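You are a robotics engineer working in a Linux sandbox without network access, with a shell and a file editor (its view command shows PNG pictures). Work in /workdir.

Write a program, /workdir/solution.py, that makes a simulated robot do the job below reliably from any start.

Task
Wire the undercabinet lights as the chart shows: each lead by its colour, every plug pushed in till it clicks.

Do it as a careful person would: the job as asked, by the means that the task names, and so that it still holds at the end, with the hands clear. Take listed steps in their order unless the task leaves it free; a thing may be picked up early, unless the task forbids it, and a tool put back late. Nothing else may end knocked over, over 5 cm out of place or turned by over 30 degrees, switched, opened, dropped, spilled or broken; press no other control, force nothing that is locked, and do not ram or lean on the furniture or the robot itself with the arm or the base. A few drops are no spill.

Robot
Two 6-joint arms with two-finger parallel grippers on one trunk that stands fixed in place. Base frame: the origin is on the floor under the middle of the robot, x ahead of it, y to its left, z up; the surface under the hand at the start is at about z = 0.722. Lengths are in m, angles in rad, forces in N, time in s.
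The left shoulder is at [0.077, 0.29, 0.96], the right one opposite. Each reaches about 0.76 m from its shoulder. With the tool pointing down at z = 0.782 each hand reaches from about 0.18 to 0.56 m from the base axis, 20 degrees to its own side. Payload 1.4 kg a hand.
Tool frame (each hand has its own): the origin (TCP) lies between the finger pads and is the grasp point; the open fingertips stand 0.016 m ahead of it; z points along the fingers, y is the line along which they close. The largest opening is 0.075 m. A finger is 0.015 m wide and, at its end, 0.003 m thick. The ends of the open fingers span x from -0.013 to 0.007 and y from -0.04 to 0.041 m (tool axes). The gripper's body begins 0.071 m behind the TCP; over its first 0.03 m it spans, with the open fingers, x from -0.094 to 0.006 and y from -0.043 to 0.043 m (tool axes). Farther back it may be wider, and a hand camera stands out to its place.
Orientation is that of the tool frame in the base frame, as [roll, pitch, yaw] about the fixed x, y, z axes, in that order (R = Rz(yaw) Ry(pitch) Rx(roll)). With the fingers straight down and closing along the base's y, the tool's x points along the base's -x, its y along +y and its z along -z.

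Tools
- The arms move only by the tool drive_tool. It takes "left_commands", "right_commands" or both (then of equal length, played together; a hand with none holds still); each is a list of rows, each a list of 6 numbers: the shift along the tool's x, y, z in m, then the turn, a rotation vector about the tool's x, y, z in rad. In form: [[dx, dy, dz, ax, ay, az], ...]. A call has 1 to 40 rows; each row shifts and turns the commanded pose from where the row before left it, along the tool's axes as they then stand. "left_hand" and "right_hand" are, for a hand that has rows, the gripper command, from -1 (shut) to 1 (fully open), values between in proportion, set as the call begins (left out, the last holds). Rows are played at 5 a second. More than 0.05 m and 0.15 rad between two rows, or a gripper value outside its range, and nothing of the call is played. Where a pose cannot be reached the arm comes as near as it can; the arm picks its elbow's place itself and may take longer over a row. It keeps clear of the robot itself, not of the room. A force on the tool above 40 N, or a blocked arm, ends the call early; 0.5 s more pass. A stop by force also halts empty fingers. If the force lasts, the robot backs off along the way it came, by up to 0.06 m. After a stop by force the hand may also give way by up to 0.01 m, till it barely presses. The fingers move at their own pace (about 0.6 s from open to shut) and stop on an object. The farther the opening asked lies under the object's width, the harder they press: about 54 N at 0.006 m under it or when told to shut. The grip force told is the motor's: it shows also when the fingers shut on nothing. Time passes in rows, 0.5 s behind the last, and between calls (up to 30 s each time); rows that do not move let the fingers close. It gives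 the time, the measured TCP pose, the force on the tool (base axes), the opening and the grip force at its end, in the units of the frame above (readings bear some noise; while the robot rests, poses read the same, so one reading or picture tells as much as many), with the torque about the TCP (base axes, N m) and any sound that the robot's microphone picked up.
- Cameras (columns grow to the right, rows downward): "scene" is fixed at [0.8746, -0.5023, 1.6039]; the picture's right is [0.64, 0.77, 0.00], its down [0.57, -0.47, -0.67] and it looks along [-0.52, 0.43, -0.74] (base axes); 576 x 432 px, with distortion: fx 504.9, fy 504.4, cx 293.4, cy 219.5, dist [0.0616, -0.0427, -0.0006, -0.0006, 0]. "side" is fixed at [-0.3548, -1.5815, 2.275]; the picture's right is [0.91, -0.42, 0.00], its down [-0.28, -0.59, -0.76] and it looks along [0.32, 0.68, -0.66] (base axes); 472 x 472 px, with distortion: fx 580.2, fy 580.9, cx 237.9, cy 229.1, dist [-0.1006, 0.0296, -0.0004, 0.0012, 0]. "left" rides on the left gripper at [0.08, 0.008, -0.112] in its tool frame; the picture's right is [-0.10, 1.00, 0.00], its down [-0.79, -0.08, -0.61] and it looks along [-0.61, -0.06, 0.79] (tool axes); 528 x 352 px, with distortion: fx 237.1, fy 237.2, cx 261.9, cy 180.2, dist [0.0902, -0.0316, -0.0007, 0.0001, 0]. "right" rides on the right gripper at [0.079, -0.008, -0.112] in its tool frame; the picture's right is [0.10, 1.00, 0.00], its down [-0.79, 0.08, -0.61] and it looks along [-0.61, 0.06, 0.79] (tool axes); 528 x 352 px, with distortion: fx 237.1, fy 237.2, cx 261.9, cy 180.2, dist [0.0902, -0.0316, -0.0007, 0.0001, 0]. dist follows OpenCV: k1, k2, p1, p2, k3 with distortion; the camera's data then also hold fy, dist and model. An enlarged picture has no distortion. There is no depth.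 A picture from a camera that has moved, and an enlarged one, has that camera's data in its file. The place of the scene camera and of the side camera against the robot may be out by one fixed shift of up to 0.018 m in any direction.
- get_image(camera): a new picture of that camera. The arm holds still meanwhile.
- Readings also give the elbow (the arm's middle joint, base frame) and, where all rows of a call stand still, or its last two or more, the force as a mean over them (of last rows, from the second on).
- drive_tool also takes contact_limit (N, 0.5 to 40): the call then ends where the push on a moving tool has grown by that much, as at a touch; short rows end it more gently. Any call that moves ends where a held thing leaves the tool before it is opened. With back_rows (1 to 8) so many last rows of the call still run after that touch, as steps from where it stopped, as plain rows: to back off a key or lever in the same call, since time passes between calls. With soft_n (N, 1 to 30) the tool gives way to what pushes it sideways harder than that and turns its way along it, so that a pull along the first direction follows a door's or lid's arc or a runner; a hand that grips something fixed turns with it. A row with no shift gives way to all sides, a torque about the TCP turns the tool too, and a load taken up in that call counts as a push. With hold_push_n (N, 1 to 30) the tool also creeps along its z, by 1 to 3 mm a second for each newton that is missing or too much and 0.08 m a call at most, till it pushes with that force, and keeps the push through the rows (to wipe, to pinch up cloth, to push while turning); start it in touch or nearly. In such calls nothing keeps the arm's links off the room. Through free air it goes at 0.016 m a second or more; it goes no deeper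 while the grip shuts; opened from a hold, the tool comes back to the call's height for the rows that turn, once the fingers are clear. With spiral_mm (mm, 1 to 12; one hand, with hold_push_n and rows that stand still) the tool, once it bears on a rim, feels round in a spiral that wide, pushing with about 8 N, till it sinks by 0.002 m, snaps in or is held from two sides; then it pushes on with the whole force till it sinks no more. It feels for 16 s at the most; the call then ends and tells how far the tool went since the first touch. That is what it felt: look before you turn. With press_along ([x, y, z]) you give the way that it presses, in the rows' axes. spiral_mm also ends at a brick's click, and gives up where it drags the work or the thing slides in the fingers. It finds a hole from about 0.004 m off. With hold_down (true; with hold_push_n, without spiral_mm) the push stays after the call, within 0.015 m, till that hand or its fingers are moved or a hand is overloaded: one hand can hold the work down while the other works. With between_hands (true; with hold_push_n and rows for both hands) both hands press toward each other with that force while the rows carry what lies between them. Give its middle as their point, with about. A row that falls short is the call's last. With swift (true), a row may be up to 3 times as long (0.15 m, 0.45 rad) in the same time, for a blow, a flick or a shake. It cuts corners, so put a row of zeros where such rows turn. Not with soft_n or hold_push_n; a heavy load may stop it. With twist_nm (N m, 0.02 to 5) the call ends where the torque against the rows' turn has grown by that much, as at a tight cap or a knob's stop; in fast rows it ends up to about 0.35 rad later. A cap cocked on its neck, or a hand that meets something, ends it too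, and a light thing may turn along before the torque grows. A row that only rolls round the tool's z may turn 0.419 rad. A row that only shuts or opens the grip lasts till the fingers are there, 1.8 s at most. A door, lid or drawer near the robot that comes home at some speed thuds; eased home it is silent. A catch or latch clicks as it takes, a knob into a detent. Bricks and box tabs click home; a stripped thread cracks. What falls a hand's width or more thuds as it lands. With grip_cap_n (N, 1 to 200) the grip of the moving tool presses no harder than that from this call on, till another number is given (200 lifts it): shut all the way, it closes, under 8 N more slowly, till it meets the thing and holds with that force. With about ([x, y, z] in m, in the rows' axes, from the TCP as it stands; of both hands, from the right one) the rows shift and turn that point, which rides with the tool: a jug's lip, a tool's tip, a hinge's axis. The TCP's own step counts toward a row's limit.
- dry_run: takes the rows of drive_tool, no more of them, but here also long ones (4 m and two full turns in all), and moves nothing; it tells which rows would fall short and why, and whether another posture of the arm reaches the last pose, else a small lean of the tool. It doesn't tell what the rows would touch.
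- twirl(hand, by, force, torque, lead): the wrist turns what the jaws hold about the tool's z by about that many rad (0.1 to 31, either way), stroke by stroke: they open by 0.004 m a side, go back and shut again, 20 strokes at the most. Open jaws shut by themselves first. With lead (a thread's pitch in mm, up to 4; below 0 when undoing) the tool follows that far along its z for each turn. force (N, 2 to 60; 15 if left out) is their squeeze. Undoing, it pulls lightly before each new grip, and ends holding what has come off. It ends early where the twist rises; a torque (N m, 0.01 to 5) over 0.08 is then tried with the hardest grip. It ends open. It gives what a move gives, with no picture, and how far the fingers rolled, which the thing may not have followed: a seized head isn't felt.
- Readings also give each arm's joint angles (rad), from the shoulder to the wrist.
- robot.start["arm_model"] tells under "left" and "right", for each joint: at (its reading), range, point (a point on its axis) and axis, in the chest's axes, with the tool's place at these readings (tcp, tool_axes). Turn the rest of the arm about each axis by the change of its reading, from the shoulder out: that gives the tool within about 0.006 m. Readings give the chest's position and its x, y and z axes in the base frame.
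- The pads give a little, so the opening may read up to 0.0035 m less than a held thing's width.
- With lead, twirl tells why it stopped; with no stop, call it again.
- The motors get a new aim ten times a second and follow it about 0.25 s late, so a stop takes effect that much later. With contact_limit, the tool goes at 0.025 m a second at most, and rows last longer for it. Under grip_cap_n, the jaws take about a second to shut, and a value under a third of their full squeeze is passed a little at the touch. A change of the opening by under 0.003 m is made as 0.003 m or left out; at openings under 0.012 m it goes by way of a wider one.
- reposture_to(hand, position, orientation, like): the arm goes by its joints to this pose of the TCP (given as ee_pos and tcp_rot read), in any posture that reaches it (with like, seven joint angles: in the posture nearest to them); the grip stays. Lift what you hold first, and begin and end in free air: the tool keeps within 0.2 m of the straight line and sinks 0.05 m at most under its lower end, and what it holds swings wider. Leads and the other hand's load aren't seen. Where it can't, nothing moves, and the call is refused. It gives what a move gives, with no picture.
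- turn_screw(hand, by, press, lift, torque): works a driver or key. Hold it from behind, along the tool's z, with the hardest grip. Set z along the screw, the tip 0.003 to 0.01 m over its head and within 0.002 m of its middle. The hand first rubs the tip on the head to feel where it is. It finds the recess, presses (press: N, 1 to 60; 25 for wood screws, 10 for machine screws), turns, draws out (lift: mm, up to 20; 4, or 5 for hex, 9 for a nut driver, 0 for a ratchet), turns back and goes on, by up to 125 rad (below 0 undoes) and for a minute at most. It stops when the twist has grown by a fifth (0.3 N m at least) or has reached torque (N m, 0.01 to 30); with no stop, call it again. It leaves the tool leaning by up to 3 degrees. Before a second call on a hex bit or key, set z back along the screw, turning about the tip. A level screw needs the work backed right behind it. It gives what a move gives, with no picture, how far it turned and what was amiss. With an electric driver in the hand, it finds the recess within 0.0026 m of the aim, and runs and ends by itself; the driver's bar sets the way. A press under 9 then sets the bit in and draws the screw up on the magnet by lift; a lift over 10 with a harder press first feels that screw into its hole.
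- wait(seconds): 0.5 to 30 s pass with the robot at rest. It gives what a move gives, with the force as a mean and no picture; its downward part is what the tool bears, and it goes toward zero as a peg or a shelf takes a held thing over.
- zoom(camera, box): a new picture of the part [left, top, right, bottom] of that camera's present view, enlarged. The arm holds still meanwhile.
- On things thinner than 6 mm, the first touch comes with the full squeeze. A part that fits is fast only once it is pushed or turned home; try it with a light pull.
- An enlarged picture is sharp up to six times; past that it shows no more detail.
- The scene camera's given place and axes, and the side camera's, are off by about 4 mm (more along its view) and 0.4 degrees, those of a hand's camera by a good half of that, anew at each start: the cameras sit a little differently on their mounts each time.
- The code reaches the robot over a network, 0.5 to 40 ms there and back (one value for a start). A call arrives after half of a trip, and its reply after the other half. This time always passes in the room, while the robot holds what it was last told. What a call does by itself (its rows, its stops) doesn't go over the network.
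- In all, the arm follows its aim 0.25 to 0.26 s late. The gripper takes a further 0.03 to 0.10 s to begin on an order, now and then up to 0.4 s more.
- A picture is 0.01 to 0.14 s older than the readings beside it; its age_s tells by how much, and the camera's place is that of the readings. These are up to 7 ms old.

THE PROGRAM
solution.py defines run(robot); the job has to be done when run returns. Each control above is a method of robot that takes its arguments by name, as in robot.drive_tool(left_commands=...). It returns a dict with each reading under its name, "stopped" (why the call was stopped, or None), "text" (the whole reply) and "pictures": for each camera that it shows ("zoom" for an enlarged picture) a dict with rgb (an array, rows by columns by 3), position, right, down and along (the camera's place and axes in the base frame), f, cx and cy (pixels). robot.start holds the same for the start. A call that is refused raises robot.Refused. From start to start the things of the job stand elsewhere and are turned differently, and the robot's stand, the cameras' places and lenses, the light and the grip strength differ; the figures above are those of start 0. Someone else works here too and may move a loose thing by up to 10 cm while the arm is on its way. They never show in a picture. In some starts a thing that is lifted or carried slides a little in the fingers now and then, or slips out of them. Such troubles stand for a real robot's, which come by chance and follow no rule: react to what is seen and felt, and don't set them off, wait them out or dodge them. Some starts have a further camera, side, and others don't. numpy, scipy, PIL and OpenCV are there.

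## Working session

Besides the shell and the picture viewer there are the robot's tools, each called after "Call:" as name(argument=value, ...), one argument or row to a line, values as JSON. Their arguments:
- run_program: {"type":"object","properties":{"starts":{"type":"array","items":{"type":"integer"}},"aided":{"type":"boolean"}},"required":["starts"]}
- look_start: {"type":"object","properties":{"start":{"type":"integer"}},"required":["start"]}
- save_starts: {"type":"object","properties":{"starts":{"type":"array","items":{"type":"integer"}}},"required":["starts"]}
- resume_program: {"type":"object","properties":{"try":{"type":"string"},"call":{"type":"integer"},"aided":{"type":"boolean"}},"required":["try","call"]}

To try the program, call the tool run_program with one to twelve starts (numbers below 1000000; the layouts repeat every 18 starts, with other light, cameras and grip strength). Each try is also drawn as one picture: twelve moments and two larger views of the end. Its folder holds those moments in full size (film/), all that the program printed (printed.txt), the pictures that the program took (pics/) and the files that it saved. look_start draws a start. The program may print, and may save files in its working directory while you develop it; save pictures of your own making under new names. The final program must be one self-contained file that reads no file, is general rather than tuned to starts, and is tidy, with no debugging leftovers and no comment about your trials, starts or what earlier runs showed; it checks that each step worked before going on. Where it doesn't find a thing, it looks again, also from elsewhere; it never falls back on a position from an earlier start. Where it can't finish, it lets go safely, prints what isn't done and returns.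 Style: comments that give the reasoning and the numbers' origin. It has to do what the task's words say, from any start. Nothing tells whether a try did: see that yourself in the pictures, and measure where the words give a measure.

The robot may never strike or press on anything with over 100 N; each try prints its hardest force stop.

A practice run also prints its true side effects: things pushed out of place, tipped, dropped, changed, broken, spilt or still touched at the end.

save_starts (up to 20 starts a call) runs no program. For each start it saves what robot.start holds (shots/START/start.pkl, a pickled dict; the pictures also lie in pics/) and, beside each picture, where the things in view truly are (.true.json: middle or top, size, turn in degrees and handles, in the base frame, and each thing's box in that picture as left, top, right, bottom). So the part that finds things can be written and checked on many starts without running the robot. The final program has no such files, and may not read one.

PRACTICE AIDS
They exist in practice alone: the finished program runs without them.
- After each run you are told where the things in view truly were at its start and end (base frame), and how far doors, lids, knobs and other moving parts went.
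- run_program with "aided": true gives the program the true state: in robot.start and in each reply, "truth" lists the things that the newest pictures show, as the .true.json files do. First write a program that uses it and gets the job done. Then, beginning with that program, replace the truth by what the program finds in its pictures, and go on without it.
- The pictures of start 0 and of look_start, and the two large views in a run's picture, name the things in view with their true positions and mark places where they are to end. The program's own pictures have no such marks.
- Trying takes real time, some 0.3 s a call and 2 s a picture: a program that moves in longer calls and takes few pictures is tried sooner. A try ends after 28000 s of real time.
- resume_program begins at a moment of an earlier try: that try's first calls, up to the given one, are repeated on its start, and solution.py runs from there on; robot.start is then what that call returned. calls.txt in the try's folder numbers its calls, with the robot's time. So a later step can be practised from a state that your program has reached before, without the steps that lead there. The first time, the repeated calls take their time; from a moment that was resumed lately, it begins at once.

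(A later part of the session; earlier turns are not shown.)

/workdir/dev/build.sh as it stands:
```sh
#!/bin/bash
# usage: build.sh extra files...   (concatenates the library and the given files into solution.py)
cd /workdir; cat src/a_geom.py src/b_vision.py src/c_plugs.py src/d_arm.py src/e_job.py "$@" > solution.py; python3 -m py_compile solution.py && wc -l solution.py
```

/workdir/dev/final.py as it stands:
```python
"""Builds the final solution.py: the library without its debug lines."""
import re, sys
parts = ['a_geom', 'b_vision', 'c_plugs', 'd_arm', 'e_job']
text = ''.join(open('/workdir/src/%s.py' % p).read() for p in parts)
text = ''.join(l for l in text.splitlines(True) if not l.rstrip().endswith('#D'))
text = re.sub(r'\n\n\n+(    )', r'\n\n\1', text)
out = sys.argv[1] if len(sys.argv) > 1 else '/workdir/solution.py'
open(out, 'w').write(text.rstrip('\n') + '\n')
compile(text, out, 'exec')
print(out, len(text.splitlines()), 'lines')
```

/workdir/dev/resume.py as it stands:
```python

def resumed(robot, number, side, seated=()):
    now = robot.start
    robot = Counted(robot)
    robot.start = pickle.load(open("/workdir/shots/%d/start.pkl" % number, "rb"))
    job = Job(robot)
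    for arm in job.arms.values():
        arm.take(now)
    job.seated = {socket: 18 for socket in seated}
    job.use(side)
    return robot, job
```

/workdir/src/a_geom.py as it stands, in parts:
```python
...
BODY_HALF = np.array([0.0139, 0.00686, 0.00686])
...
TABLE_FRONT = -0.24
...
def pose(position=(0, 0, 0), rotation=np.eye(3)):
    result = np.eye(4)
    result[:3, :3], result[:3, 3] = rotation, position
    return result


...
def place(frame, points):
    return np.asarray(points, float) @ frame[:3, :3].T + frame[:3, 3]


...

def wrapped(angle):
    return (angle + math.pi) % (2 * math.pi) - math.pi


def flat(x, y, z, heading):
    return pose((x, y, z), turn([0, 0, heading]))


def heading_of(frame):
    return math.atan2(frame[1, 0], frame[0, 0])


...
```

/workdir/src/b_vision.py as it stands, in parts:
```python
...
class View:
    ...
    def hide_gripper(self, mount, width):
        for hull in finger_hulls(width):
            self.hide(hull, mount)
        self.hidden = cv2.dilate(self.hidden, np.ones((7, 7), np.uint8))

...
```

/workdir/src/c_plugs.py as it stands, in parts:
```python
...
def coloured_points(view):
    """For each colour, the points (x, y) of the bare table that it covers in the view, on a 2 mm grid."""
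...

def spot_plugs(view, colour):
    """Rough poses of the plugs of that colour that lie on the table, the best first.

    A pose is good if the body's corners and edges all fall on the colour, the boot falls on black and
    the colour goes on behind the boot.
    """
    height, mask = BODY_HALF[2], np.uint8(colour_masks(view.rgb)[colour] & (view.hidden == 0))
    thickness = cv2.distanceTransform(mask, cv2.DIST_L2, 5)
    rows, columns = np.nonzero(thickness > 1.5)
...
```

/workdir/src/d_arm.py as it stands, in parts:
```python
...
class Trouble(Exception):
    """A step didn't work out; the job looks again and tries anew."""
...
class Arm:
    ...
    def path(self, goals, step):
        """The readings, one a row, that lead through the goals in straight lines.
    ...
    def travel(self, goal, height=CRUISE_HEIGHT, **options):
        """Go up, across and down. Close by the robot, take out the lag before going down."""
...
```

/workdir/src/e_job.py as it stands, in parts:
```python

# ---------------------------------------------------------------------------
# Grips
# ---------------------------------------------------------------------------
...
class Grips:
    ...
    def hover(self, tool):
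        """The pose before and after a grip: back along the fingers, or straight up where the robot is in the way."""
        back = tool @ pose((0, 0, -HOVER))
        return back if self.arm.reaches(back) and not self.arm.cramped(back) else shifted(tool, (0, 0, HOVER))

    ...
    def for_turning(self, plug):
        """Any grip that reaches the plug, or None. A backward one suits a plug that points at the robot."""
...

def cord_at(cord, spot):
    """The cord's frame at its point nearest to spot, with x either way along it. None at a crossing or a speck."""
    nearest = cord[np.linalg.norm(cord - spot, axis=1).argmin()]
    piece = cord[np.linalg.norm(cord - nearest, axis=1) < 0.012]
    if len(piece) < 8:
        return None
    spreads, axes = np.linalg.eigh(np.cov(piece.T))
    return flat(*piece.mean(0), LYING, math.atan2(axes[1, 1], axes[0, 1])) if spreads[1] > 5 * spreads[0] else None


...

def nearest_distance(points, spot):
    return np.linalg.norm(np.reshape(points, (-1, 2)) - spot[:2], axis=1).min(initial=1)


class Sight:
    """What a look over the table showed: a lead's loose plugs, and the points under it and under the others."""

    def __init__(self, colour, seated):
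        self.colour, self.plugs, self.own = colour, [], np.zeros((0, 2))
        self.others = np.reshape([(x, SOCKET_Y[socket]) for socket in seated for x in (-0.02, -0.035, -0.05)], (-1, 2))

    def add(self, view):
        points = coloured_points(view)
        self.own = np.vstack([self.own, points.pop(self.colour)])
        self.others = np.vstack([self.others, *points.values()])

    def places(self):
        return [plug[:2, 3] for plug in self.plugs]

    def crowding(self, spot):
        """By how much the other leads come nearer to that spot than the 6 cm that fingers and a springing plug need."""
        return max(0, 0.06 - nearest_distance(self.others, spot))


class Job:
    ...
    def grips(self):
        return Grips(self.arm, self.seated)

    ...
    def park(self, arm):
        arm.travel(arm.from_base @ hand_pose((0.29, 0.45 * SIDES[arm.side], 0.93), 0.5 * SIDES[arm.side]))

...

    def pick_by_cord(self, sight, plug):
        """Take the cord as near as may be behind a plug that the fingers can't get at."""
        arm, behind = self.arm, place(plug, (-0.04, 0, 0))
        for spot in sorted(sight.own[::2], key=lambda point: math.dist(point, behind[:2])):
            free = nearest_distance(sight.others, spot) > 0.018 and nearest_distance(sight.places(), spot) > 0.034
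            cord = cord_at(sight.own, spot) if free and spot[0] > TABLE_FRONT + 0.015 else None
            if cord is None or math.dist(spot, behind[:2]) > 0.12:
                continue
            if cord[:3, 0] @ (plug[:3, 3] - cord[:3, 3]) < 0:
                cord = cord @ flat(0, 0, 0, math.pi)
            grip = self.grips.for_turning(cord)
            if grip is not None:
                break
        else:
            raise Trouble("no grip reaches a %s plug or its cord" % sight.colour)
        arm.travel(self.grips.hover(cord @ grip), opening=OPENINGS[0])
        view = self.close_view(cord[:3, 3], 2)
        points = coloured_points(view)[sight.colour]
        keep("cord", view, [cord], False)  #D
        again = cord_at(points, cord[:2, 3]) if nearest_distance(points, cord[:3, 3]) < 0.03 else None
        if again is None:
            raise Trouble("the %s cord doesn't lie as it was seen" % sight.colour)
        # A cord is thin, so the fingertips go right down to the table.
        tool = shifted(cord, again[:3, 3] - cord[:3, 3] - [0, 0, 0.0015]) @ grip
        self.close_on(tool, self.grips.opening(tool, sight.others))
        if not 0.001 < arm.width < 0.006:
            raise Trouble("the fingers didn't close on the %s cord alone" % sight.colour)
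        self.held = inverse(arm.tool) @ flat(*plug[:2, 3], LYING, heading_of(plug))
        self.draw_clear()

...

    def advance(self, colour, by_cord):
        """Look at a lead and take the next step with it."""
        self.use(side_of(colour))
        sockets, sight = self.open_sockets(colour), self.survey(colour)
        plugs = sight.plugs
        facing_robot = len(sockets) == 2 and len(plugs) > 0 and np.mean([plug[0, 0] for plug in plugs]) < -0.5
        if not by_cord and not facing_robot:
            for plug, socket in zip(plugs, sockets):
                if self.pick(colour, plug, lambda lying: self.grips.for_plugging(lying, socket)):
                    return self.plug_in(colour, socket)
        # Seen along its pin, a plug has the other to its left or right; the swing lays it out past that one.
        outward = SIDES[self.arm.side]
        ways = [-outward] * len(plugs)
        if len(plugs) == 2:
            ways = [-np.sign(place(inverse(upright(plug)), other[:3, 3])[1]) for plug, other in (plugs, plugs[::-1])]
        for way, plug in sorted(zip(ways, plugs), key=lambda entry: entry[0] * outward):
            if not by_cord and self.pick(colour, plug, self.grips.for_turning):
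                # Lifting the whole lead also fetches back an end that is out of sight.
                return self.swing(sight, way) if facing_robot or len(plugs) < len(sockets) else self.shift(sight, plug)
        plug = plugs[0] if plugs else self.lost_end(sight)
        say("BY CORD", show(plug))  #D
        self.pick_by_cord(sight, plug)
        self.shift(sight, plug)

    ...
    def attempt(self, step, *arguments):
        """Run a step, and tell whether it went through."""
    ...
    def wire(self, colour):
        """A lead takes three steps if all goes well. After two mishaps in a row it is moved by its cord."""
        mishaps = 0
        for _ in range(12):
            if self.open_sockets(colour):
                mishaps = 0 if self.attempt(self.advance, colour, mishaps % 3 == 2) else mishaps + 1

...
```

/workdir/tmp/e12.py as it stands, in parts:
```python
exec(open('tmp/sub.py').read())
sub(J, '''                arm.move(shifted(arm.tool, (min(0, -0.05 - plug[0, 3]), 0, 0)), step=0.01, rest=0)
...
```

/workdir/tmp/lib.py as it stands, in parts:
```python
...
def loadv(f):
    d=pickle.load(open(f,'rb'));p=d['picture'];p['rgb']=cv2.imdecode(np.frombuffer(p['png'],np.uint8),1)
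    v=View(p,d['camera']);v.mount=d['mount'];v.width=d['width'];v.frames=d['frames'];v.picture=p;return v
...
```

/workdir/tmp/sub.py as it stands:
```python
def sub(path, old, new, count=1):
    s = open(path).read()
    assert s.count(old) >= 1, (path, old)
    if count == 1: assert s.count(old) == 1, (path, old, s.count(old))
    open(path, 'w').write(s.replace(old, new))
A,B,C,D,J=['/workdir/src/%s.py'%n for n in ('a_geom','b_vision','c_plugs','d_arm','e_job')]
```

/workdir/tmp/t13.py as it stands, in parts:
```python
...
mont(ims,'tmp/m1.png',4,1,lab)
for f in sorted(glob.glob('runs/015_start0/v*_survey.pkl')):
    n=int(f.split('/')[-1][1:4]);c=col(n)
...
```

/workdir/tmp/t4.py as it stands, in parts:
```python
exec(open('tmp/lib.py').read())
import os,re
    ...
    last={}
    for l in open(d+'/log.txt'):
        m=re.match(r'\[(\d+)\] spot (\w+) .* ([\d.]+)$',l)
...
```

View /workdir/tmp/m.png

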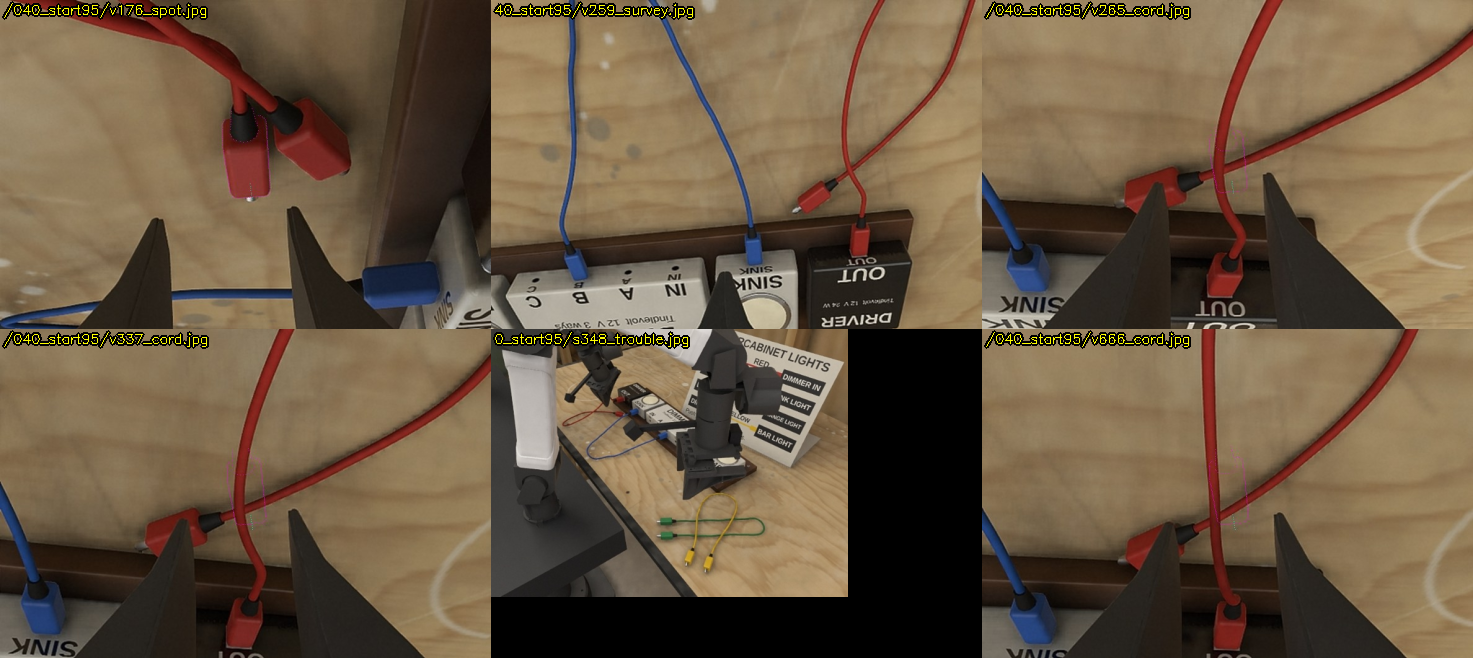

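```bash
cd /workdir && cat > tmp/e13.py <<'EOF'
exec(open('tmp/sub.py').read())
t = open(J).read()
a, b = t.index("def cord_at(cord, spot):"), t.index("# ---------------------------------------------------------------------------\n# Pushing a plug in")
t = t[:a] + t[b:]
a, b = t.index("def nearest_distance(points, spot):"), t.index("class Sight:")
t = t[:a] + t[b:]
a, b = t.index("    def pick_by_cord("), t.index("        arm.travel(self.grips.hover(cord @ grip)")
t = t[:a] + '''    def pick_by_cord(self, sight, plug, choice):
        """Take the cord behind a plug that the fingers can't get at. A higher choice takes it farther back."""
        arm, options = self.arm, []
        for rough in follow_cord(sight.own, plug):
            spot = rough[:2, 3]
            free = nearest_distance(sight.others, spot) > 0.018 and nearest_distance(sight.places(), spot) > 0.034
            cord = cord_at(sight.own, rough) if free and spot[0] > TABLE_FRONT + 0.015 else None
            grip = None if cord is None else self.grips.for_turning(cord)
            if grip is not None:
                options.append((cord, grip))
        if not options:
            raise Trouble("no grip reaches a %s plug or its cord" % sight.colour)
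        cord, grip = options[choice % len(options)]
''' + t[b:]
open(J, 'w').write(t)
sub(J, '''        points = coloured_points(view)[sight.colour]
''', '')
sub(J, '''        again = cord_at(points, cord[:2, 3]) if nearest_distance(points, cord[:3, 3]) < 0.03 else None
''', '''        again = cord_at(coloured_points(view)[sight.colour], cord)
''')
sub(J, '''    def advance(self, colour, by_cord):
        """Look at a lead and take the next step with it."""
''', '''    def advance(self, colour, mishaps):
        """Look at a lead and take the next step with it. After two mishaps in a row it is moved by its cord."""
''')
sub(J, '''        plugs = sight.plugs
''', '''        plugs, by_cord = sight.plugs, mishaps % 3 == 2
''')
sub(J, '''        self.pick_by_cord(sight, plug)
''', '''        self.pick_by_cord(sight, plug, mishaps)
''')
sub(J, '''        """A lead takes three steps if all goes well. After two mishaps in a row it is moved by its cord."""
''', '''        """A lead takes three steps if all goes well; twelve leave room for several mishaps."""
''')
sub(J, '''self.attempt(self.advance, colour, mishaps % 3 == 2)''', '''self.attempt(self.advance, colour, mishaps)''')
sub(A, '''def wrapped(angle):''', '''def nearest_distance(points, spot):
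    """How far, over the table, the spot is from the nearest of these (x, y) points; 1 m if there are none."""
    return np.linalg.norm(np.reshape(points, (-1, 2)) - spot[:2], axis=1).min(initial=1)


def wrapped(angle):''')
sub(C, '''def spot_plugs(view, colour):''', '''def follow_cord(points, plug):
    """Frames along the first 13 cm of a plug's cord, with x toward the plug. At a crossing it goes straight on."""

    def miss(frame):
        """How far the next 2 cm in this direction lie off the points; under 1.5 mm is only their grid."""
        spots = place(frame, [(-0.004 * step, 0, 0) for step in range(1, 6)])
        return np.clip([nearest_distance(points, spot) for spot in spots], 0.0015, 0.006).mean()

    frame = flat(*place(plug, (-BODY_HALF[0] - BOOT_LENGTH, 0, 0))[:2], BODY_HALF[2], heading_of(plug))
    for _ in range(16):
        frame = min((frame @ flat(0, 0, 0, 0.1 * bend) for bend in sorted(range(-6, 7), key=abs)), key=miss)
        if miss(frame) > 0.005:
            return
        frame = frame @ pose((-0.008, 0, 0))
        yield frame


def cord_at(points, rough):
    """The frame of a cord that passes about along the rough one, or None unless it runs alone there."""
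    if nearest_distance(points, rough[:3, 3]) > 0.015:
        return None
    nearest = points[np.linalg.norm(points - rough[:2, 3], axis=1).argmin()]
    piece = points[np.linalg.norm(points - nearest, axis=1) < 0.016]  # as far as the fingers span
    if len(piece) < 10:
        return None
    spreads, axes = np.linalg.eigh(np.cov(piece.T))
    along = axes[:, 1] * np.sign(axes[:, 1] @ rough[:2, 0])
    if spreads[1] < 7 * spreads[0] or along @ rough[:2, 0] < math.cos(0.5):
        return None
    return flat(*piece.mean(0), BODY_HALF[2], math.atan2(along[1], along[0]))


def spot_plugs(view, colour):''')
EOF
python3 tmp/e13.py && cat > tmp/t5.py <<'EOF'
exec(open('tmp/lib.py').read())
import re, os
tiles=[]
def case(d, n, colour, plug):
    fs=sorted(f for f in glob.glob(d+'/v*_survey.pkl') if n-16<int(os.path.basename(f)[1:4])<=n)
    fs=fs[-2:] if len(fs)<=2 or int(os.path.basename(fs[-2])[1:4])-int(os.path.basename(fs[-3])[1:4])>6 else fs
    own=[];oth=[]
    for f in fs:
        v=loadv(f); v.hide_gripper(v.mount,0); p=coloured_points(v); own.append(p.pop(colour)); oth+=list(p.values())
    own=np.vstack(own);oth=np.vstack(oth)
    im=np.full((400,400,3),255,np.uint8)
    px=lambda p:(int(200-(p[1]-plug[1,3])*1300),int(120-(p[0]-plug[0,3])*1300))
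    for p in oth: cv2.circle(im,px(p),1,(190,190,190),-1)
    for p in own: cv2.circle(im,px(p),1,(120,160,255),-1)
    cv2.line(im,px(plug[:2,3]),px(place(plug,(0.024,0,0))),(0,0,0),2)
    for r in follow_cord(own,plug):
        c=cord_at(own,r); cv2.circle(im,px(r[:2,3]),2,(255,0,0),-1)
        if c is not None: cv2.line(im,px(place(c,(0,-.008,0))),px(place(c,(0,.008,0))),(0,150,0),1)
    cv2.putText(im,d[5:]+' %d'%n,(3,390),0,0.45,(0,0,0))
    tiles.append(im)
seen=set()
for d in sorted(glob.glob('runs/03[789]_start*')+glob.glob('runs/040_start*')):
    for l in open(d+'/log.txt'):
        m=re.match(r'\[(\d+)\] SURVEY (\w+)',l)
        if m: colour=m.group(2)
        m=re.match(r'\[(\d+)\] BY CORD \[(.*)\]',l)
        if m:
            x=np.array(m.group(2).split(),float); key=(d,round(x[0]/15),round(x[1]/15))
            if key in seen: continue
            seen.add(key); case(d,int(m.group(1)),colour,flat(x[0]/1e3,x[1]/1e3,0.007,math.radians(x[3])))
print(len(tiles))
while len(tiles)%4: tiles.append(np.zeros_like(tiles[0]))
cv2.imwrite('tmp/m.png',np.vstack([np.hstack(tiles[i:i+4]) for i in range(0,min(16,len(tiles)),4)]))
EOF
python3 tmp/t5.py
```

```text
25
```

View /workdir/tmp/m.png

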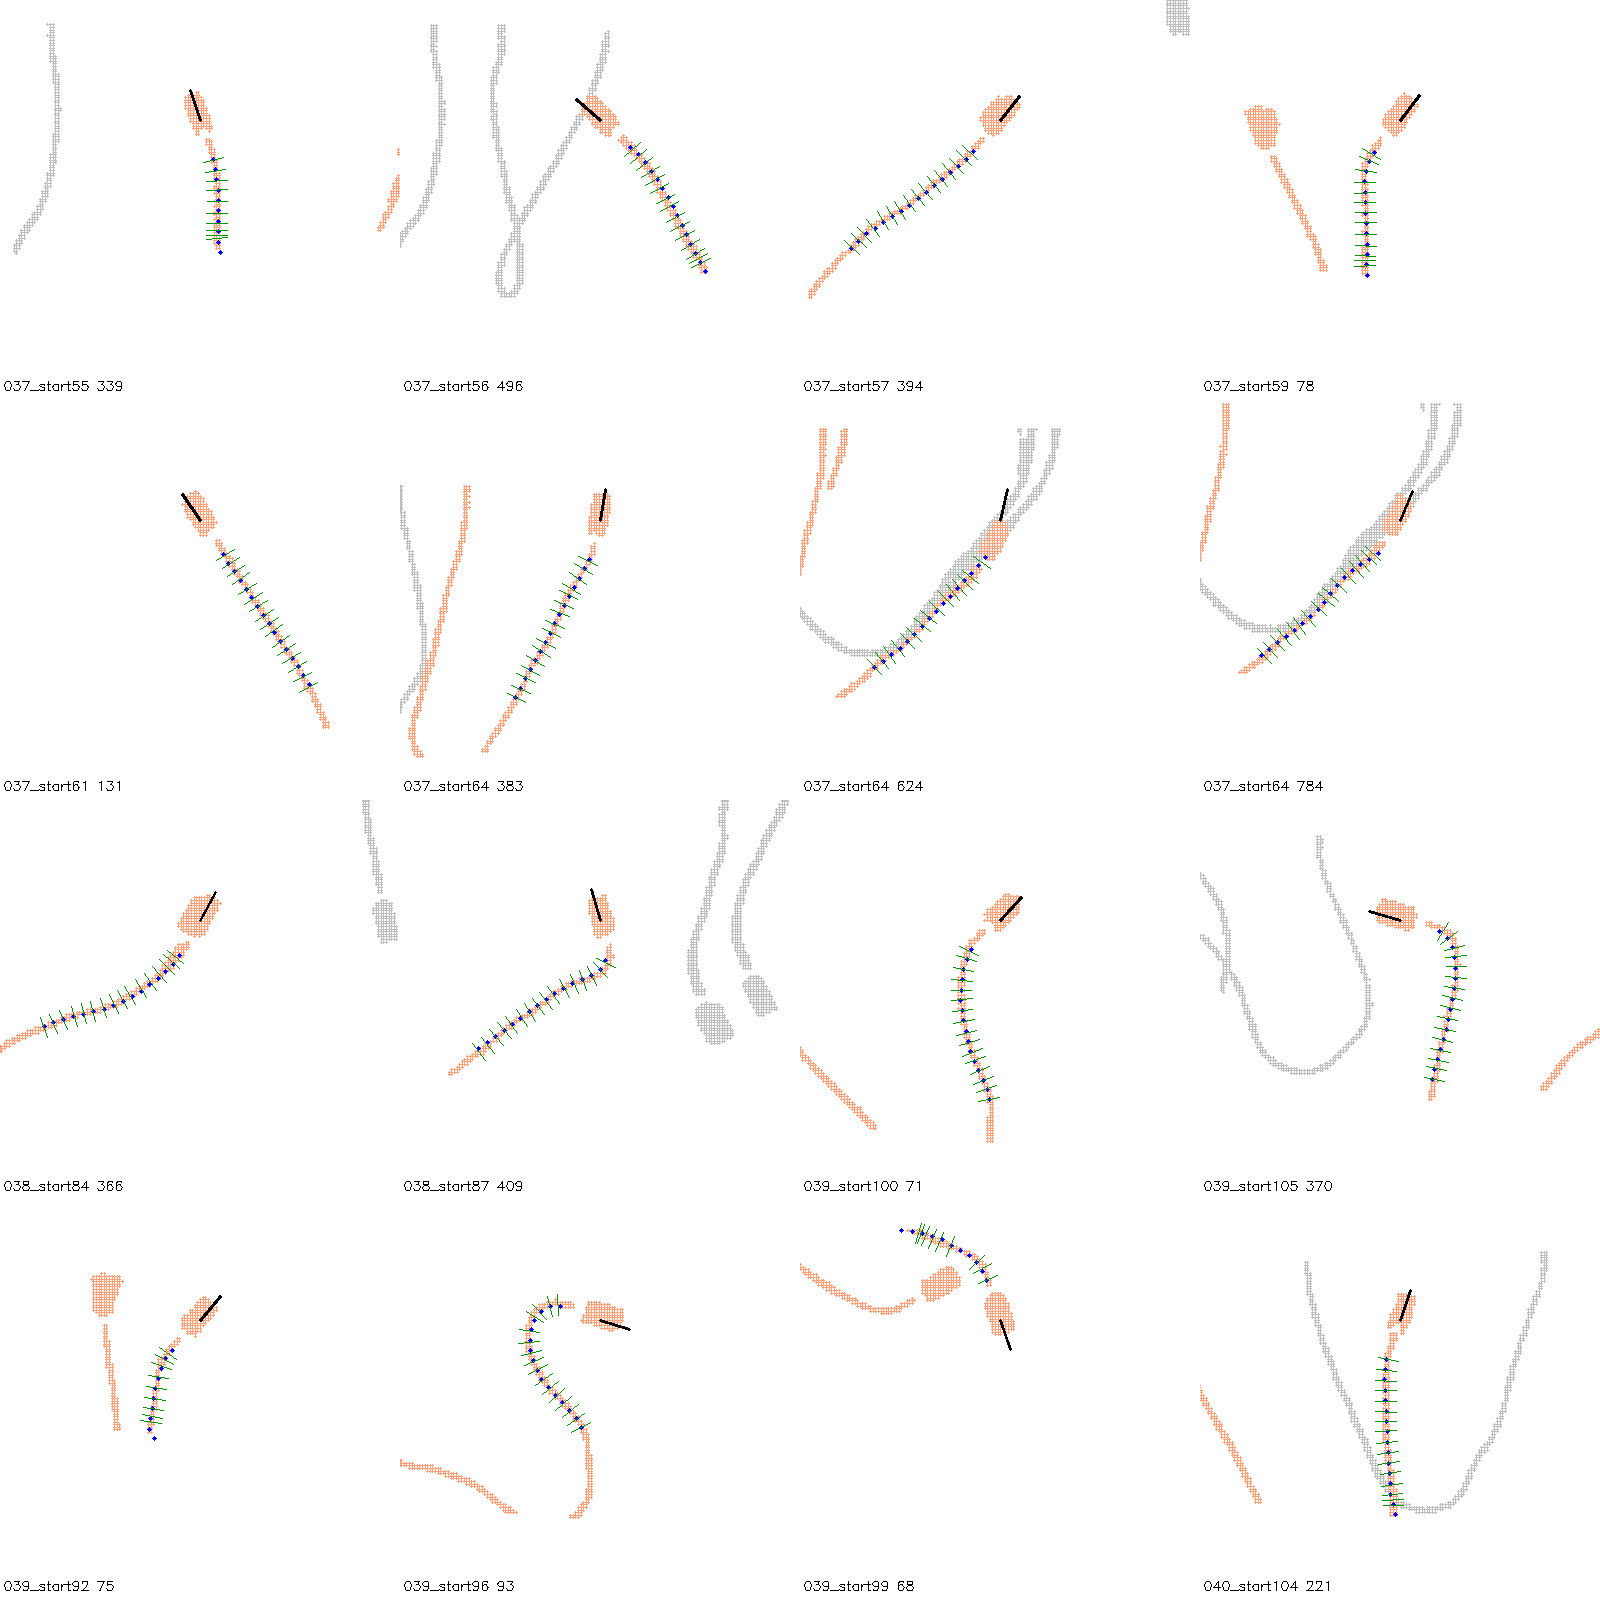

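Call:
save_starts(
  starts=[95],
)

```text
shots/95: start.pkl, pics/000_scene.true.json, pics/000_right.true.json, pics/000_left.true.json, pics/000_side.true.json
```

```bash
cd /workdir && sed -i 's/^print(len(tiles))/tiles=tiles[16:]/' tmp/t5.py && python3 tmp/t5.py && cat > dev/r95.py <<'EOF'

def run(robot):
    robot, job = resumed(robot, 95, "left", ("DIMMER B", "SINK", "DRIVER OUT"))
    job.wire("red")
    job.attempt(job.review, "red")
    job.park(job.arm)
    print(job.confirmed)
EOF
dev/build.sh dev/dbg.py dev/resume.py dev/r95.py
```

```text
1841 solution.py
```

View /workdir/tmp/m.png

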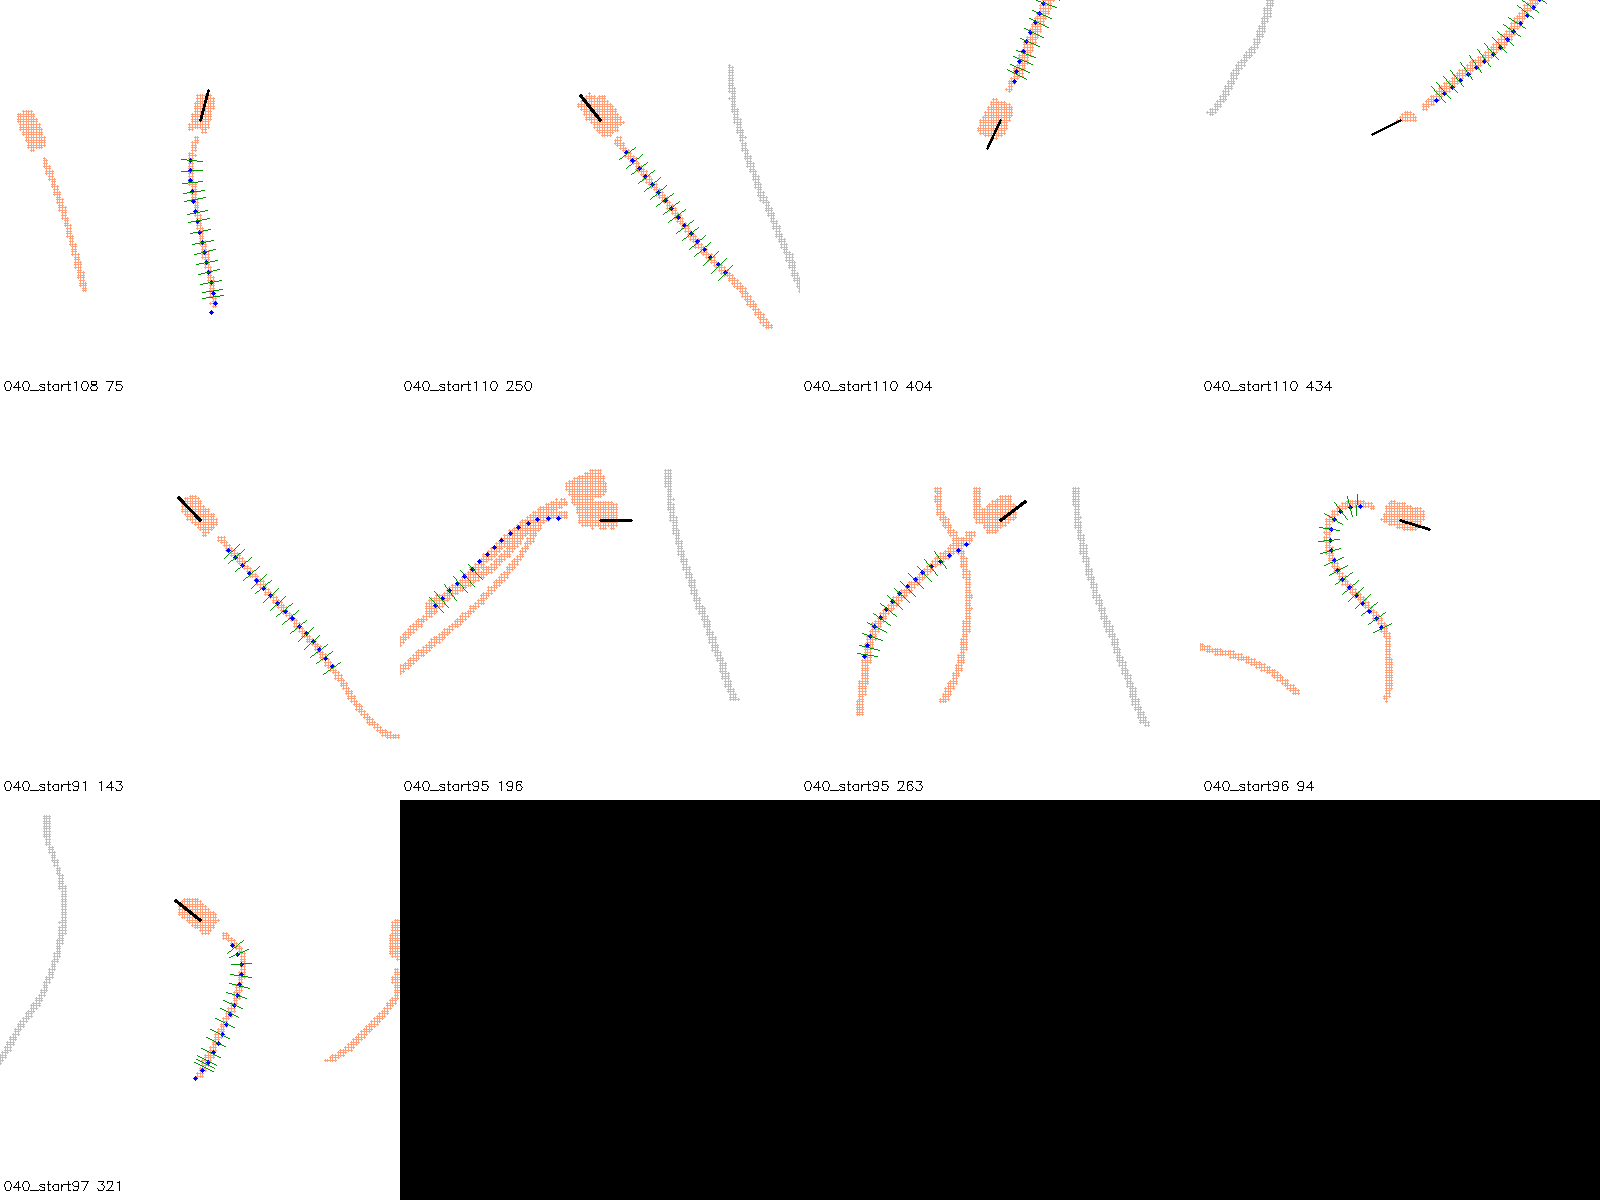

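Call:
resume_program(
  try="040_start95",
  call=256,
  aided=true,
)

```text
start 95: the program ran to its end; ended at 530 s after 176 calls; force stops 0; side effects: none; picture: runs/042_start95/film.png
truly, at the start (base frame, m): red lead middle [0.56, 0.331, 0.725]; red plug middle [0.439, 0.382, 0.729], turned -104.0 degrees; red plug middle [0.429, 0.342, 0.729], turned -104.0 degrees; blue lead middle [0.392, 0.195, 0.725]; blue plug middle [0.267, 0.153, 0.729], turned -62.0 degrees; blue plug middle [0.287, 0.116, 0.729], turned -62.0 degrees; green lead middle [0.394, -0.466, 0.725]; green plug middle [0.296, -0.378, 0.729], turned -123.0 degrees; green plug middle [0.273, -0.413, 0.729], turned -123.0 degrees; yellow lead middle [0.398, -0.437, 0.727]; yellow plug middle [0.28, -0.488, 0.729], turned -57.0 degrees; yellow plug middle [0.303, -0.523, 0.729], turned -57.0 degrees
truly, at the end (base frame, m): red lead middle [0.362, 0.047, 0.741]; red plug middle [0.466, 0.143, 0.758], turned 60.0 degrees; red plug middle [0.466, -0.028, 0.758], turned 76.0 degrees; blue lead middle [0.344, -0.035, 0.737]; blue plug middle [0.466, -0.12, 0.758], turned 92.0 degrees; blue plug middle [0.466, 0.047, 0.758], turned 91.0 degrees; green lead middle [0.394, -0.466, 0.725]; green plug middle [0.296, -0.378, 0.729], turned -123.0 degrees; green plug middle [0.273, -0.413, 0.729], turned -123.0 degrees; yellow lead middle [0.398, -0.437, 0.727]; yellow plug middle [0.28, -0.488, 0.729], turned -57.0 degrees; yellow plug middle [0.303, -0.523, 0.729], turned -57.0 degrees
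Trying anew: the fingers didn't close on the red cord alone
Trying anew: the fingers closed on something other than the red plug alone
{'DIMMER IN': np.True_, 'DRIVER OUT': np.True_}
```

```bash
cd /workdir && d=runs/042_start95; grep -v "^\[[0-9]*\] \(learn \|push\|gate2\|touch\|hole\|rub\|inhand\|DEPTH\|T0\)" $d/log.txt | cut -c1-210; ls $d/*.jpg | xargs -n1 basename | xargs
```

```text
[0] board [ 482.8 -109.6  722.     0.1    0.     0. ]
[7] mount [-2.3  1.3  1.8  0.   0.   0. ]
[21] spot red [-44.  202.  -52.5] [-44.  202.5   7.4 -55.   -0.6  -3.4] 120 0.94
[24] SURVEY red [-44.  202.5   7.4 -55.   -0.6  -3.4] truth [-16. 253.  36. 103.  90.] [-46. 215.   7.  35.  90.]
[24] BY CORD [-44.  202.5   7.4 -55.   -0.6  -3.4]
[28] over [-1.1 -0.3 -0.4 -0.  -0.2 -0.4] room 0.122 elbow 2.356
[30] backing off 3.6 -3.0
[32] closed 0.0006 [ 3.1 -0.2  1.1 -0.1 -0.1  0.1] [-2.8  0.9  1. ] 0.032
[32] TROUBLE the fingers didn't close on the red cord alone
[39] spot red [-44. 202. -60.] [-43.4 202.1   7.3 -55.    0.4  -3.3] 113 0.88
[42] SURVEY red [-43.4 202.1   7.3 -55.    0.4  -3.3] truth [-16. 253.  36.  92.  90.] [-46. 215.   7.  35.  90.]
[42] BY CORD [-43.4 202.1   7.3 -55.    0.4  -3.3]
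[47] over [ 0.3 -1.  -0.4 -0.3 -0.2  0. ] room 0.128 elbow 2.082
[51] closed 0.0022 [ 0.3 -0.3 -0.5 -0.1 -0.2  0.1] [ 0.7 -1.1  0.5] 0.022
[52] landing [-135.   190.     6.9  -94.9    0.     0. ] -1.0
[63] spot red [-84.  198.  -82.5] [-85.9 197.7   9.2 -81.1   2.4  17.4] 131 0.86
[66] SURVEY red [-85.9 197.7   9.2 -81.1   2.4  17.4] truth [-16. 253.  36.  63.  90.] [-88. 210.  10.   8.  90.]
[68] spot red [-85.9 197.7 -81.1] [-86.5 198.9   9.5 -82.1   0.2  31.8] 115 0.82
[68] edge roll 0.55 0.5
[71] over [-0.2  0.6 -0.4  0.  -0.   0.1] room 0.091 elbow 2.503
[75] closed 0.0 [ 4.3 -2.4  2.5 -0.5 -1.1 -0.5] [-0.8 -0.4  3.2] 0.022
[75] TROUBLE the fingers closed on something other than the red plug alone
[82] spot red [-46. 202. -60.] [-46.4 201.9   9.7 -58.5   0.1 -45.9] 126 0.96
[85] SURVEY red [-46.4 201.9   9.7 -58.5   0.1 -45.9] truth [-16. 253.  36.  55.  91.] [-49. 215.  10.  31.  90.]
[85] BY CORD [-46.4 201.9   9.7 -58.5   0.1 -45.9]
[89] over [-0.6 -0.7 -0.3 -0.2 -0.1 -0.4] room 0.105 elbow 2.108
[92] closed 0.0022 [-1.1  0.  -1.3  0.   0.1 -0.1] [0.9 0.2 2.2] 0.032
[93] landing [-135.   190.     6.9  -94.9    0.     0. ] -1.0
[104] spot red [-74. 228. -60.] [-72.9 227.6   7.4 -60.4  -0.7  -3.2] 108 0.84
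[107] SURVEY red [-72.9 227.6   7.4 -60.4  -0.7  -3.2] truth [-16. 253.  36.  68.  90.] [-75. 241.   7.  54.  90.]
[107] BY CORD [-72.9 227.6   7.4 -60.4  -0.7  -3.2]
[110] over [ 0.4 -0.5 -1.  -0.   0.2 -0.3] room 0.13 elbow 1.977
[115] closed 0.0026 [ 0.6 -0.1 -0.8 -0.2 -0.2 -0.1] [-0.1  0.2 -1.5] 0.032
[116] landing [-135.   310.     6.9  -76.6    0.     0. ] -1.0
[127] spot red [-120.   326.   -67.5] [-118.5  320.1    7.4  -36.6   -1.1   -2.5] 139 0.91
[130] SURVEY red [-118.5  320.1    7.4  -36.6   -1.1   -2.5] truth [-16. 253.  36.  65.  90.] [-121.  334.    7.   76.   90.]
[132] spot red [-118.5  320.1  -36.6] [-121.6  322.     7.   -36.5   -0.3   -0.5] 144 0.95
[132] edge roll -0.01 -0.0
[135] over [ 1.2 -0.3  0.1  0.2 -0.4 -0.1] room 0.059 elbow 2.517
[138] closed 0.0128 [-0.7 -0.5 -0.3 -0.1 -0.   0.3] [0.6 0.1 2. ] 0.032
[164] SEATED DIMMER IN [-15.9  -0.7  -0.4   0.7   0.2  -1.3] [ 4.3 -5.8  1.5] 
[169] INSPECT DIMMER IN [ 0.1  0.3  0.2  6.3 -1.6  0.3] 0.79 hole 0.0 truth [-16. 253.  36.  60.  91.] [-17.  82.  36.  76.  91.]
[172] INSPECT DIMMER IN [ 0.2  0.4  0.2  6.5 -1.6  0.3] 0.84 hole 0.0 truth [-16. 253.  36.  60.  91.] [-17.  82.  36.  76.  91.]
[175] INSPECT DRIVER OUT [ 0.1  0.1  0.1  6.9 -1.7 -0. ] 0.78 hole 0.0 truth [-16. 253.  36.  60.  91.] [-17.  82.  36.  76.  91.]
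s033_trouble.jpg s076_trouble.jpg v020_survey.jpg v021_spot.jpg v024_survey.jpg v026_cord.jpg v038_survey.jpg v039_spot.jpg v042_survey.jpg v044_cord.jpg v062_survey.jpg v063_spot.jpg v066_survey.jpg v068_spot.jpg v081_survey.jpg v082_spot.jpg v085_survey.jpg v087_cord.jpg v103_survey.jpg v104_spot.jpg v107_survey.jpg v109_cord.jpg v126_survey.jpg v127_spot.jpg v130_survey.jpg v132_spot.jpg v145_held.jpg v169_check.jpg v172_check.jpg v175_check.jpg
```

```bash
cd /workdir && python3 dev/final.py && python3 dev/lint.py solution.py; grep -n "say(\|keep(\|snap(\|#D\|Counted\|truth\|open(" solution.py; sed -n '1,75p' solution.py; sed -n '/^class Trouble/,/def chain/p' solution.py
```

```text
/workdir/solution.py 1733 lines
no docstring __init__
no docstring __init__
no docstring __init__
no docstring __init__
"""Wire the undercabinet lights: four leads, eight plugs, each pushed into its socket till it clicks.

The arms are soft and read their poses some degrees wrong, while a socket takes its pin from less than 1 mm
off. So each arm learns its errors from pictures of the board, and the last millimetre is found by touch.

Each lead is wired by the arm on the side of its outer socket, in steps that all begin with a new look:
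  - a lead whose plugs point at the robot is lifted till it hangs, turned round and laid down again;
  - a plug that points at the board is picked up, lined up by camera, pushed in and inspected;
  - any other plug is moved and turned, by its cord if the fingers can't get at it.
A step that goes wrong puts down what is held, and the next look decides how to go on.
"""

import itertools
import math

import cv2
import numpy as np
from scipy.spatial.transform import Rotation

# ---------------------------------------------------------------------------
# The job and its parts
# ---------------------------------------------------------------------------
# All planning is in the board's frame: x = 0 is the plane of the socket faces,
# with +x into the sockets, y = 0 is the dimmer's middle and z = 0 the table.
# The parts' sizes were measured in close pictures from many sides.

# The chart, row by row. The dimmer's socket is named first. The sockets go by the labels on the units.
CHART = {
    "red": ("DIMMER IN", "DRIVER OUT"),
    "blue": ("DIMMER B", "SINK"),
    "green": ("DIMMER C", "RANGE"),
    "yellow": ("DIMMER A", "BAR"),
}
SOCKET_Y = {
    "DRIVER OUT": 0.2397, "SINK": 0.145, "DIMMER IN": 0.069, "DIMMER A": 0.023,
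    "DIMMER B": -0.023, "DIMMER C": -0.069, "RANGE": -0.145, "BAR": -0.233,
}
SOCKET_Z, SOCKET_RADIUS = 0.0351, 0.0031
# Boxes as (low corner, high corner, edge radius): four white units, the black
# driver, and the brown board under them.
UNIT_SPANS = [(-0.095, 0.095), (0.1068, 0.183), (-0.183, -0.1068), (-0.271, -0.1948), (0.1948, 0.2842)]
UNIT_TOP = 0.0555
BOXES = [(np.array([0, a, 0.0178]), np.array([0.0862, b, UNIT_TOP]), 0.0042) for a, b in UNIT_SPANS]
BOXES.append((np.array([-0.0193, -0.2781, 0]), np.array([0.1297, 0.292, 0.0168]), 0.001))
DRIVER, BOARD = 4, 5

# A plug's frame: origin in the middle of its coloured body, x toward the pin.
BODY_HALF = np.array([0.0139, 0.00686, 0.00686])
BODY_EDGE_RADIUS = 0.0025
PIN_LENGTH = BOOT_LENGTH = 0.010
PIN_RADIUS = 0.0028
BOOT_RADII = (0.00436, 0.00288)  # at the body and at the cord
CORD_RADIUS = 0.002

TABLE_HEIGHT = 0.722  # in the base frame, as the task gives it
TABLE_FRONT = -0.24

# ---------------------------------------------------------------------------
# Geometry. A pose is a 4 x 4 matrix; a twist is a shift and a rotation vector.
# ---------------------------------------------------------------------------


def turn(vector):
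    return cv2.Rodrigues(np.asarray(vector, float))[0]


def rotation_vector(matrix):
    return cv2.Rodrigues(np.ascontiguousarray(matrix))[0].ravel()


def pose(position=(0, 0, 0), rotation=np.eye(3)):
    result = np.eye(4)
    result[:3, :3], result[:3, 3] = rotation, position
    return result

class Trouble(Exception):
    """A step didn't work out; the job looks again and tries anew."""


JOINTS = [0, 1, 3, 4, 5, 6]  # the readings list seven joints, of which the third is fixed
ELBOW = 2  # among the six that move; it reads 0 when straight
MOST_FOLDED = 2.85  # beyond this the wrist comes so near the shoulder that the joints swing wide for a small step
MAX_OPENING = 0.075
CRUISE_HEIGHT = 0.11  # of the TCP; the fingertips then clear the units by 4 cm

# The true tool pose is the read one plus errors, which are learnt from pictures of the board. This is
# their spread before any picture.
ERROR_SPREAD = np.concatenate([
    [0.05] * 6,  # the joints' zero offsets; the task gives 2 to 6 degrees at the tool
    [0.08] * 6,  # their sag per metre of lever
    [0.02, 0.02, 0.01, 0.015, 0.015, 0.05],  # the board's place and turn against the shoulder
    [0.005] * 3,  # the camera's turn on its mount
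    [0.001] * 3 + [0.004] * 3,  # a rest that changes as the arm moves
    [0.001] * 6,  # the joint readings' noise, which is new after each move
])
OFFSETS, SAG, REST, NOISE = slice(0, 6), slice(6, 12), slice(21, 27), slice(27, 33)

# The robot's own shoulder slab in the base frame, and balls (centre, radius) in the tool frame that cover the
# camera, the gripper's body and the wrist. They match the poses that dry_run tells as falling short.
SLAB = np.array([[-0.2, -0.6, 0.75], [0.155, 0.6, 0.85]])
HAND_BALLS = np.array([(0.08, 0, -0.112, 0.038), (-0.044, 0, -0.10, 0.058), (-0.044, 0, -0.17, 0.058)])

# N m per rad of each joint, from how far the joints give way under a push.
STIFFNESS = np.array([330, 330, 330, 13, 12.5, 12.5])


class Arm:
    """read is the tool's pose as the motors tell it, tool its true pose as far as known, mount the camera's on it."""

    def __init__(self, robot, side, board):
        self.robot, self.side, self.to_base, self.from_base = robot, side, board, inverse(board)
        start = robot.start
        model = start["arm_model"][side]
        chest = self.from_base @ pose(start["chest position"], np.array(start["chest axes"]).T)
        self.zero, self.limits = np.array(model["at"])[JOINTS], np.array(model["range"])[JOINTS]
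        self.limits[ELBOW, 1] = MOST_FOLDED
        self.points = place(chest, np.array(model["point"])[JOINTS])
        self.axes = np.array(model["axis"])[JOINTS] @ chest[:3, :3].T
        self.axes /= np.linalg.norm(self.axes, axis=1, keepdims=True)
        self.home = chest @ pose(model["tcp"], np.array(model["tool_axes"]).T)
        self.home[:3, :3] = Rotation.from_matrix(self.home[:3, :3]).as_matrix()
        self.errors, self.doubt = np.zeros(len(ERROR_SPREAD)), np.diag(ERROR_SPREAD ** 2)
        self.joints, self.sounds = self.zero, ""
        self.take(start)
        self.mount = inverse(self.read) @ self.from_base @ camera_pose(start["pictures"][side])

    # -- kinematics

    def chain(self, joints):
```

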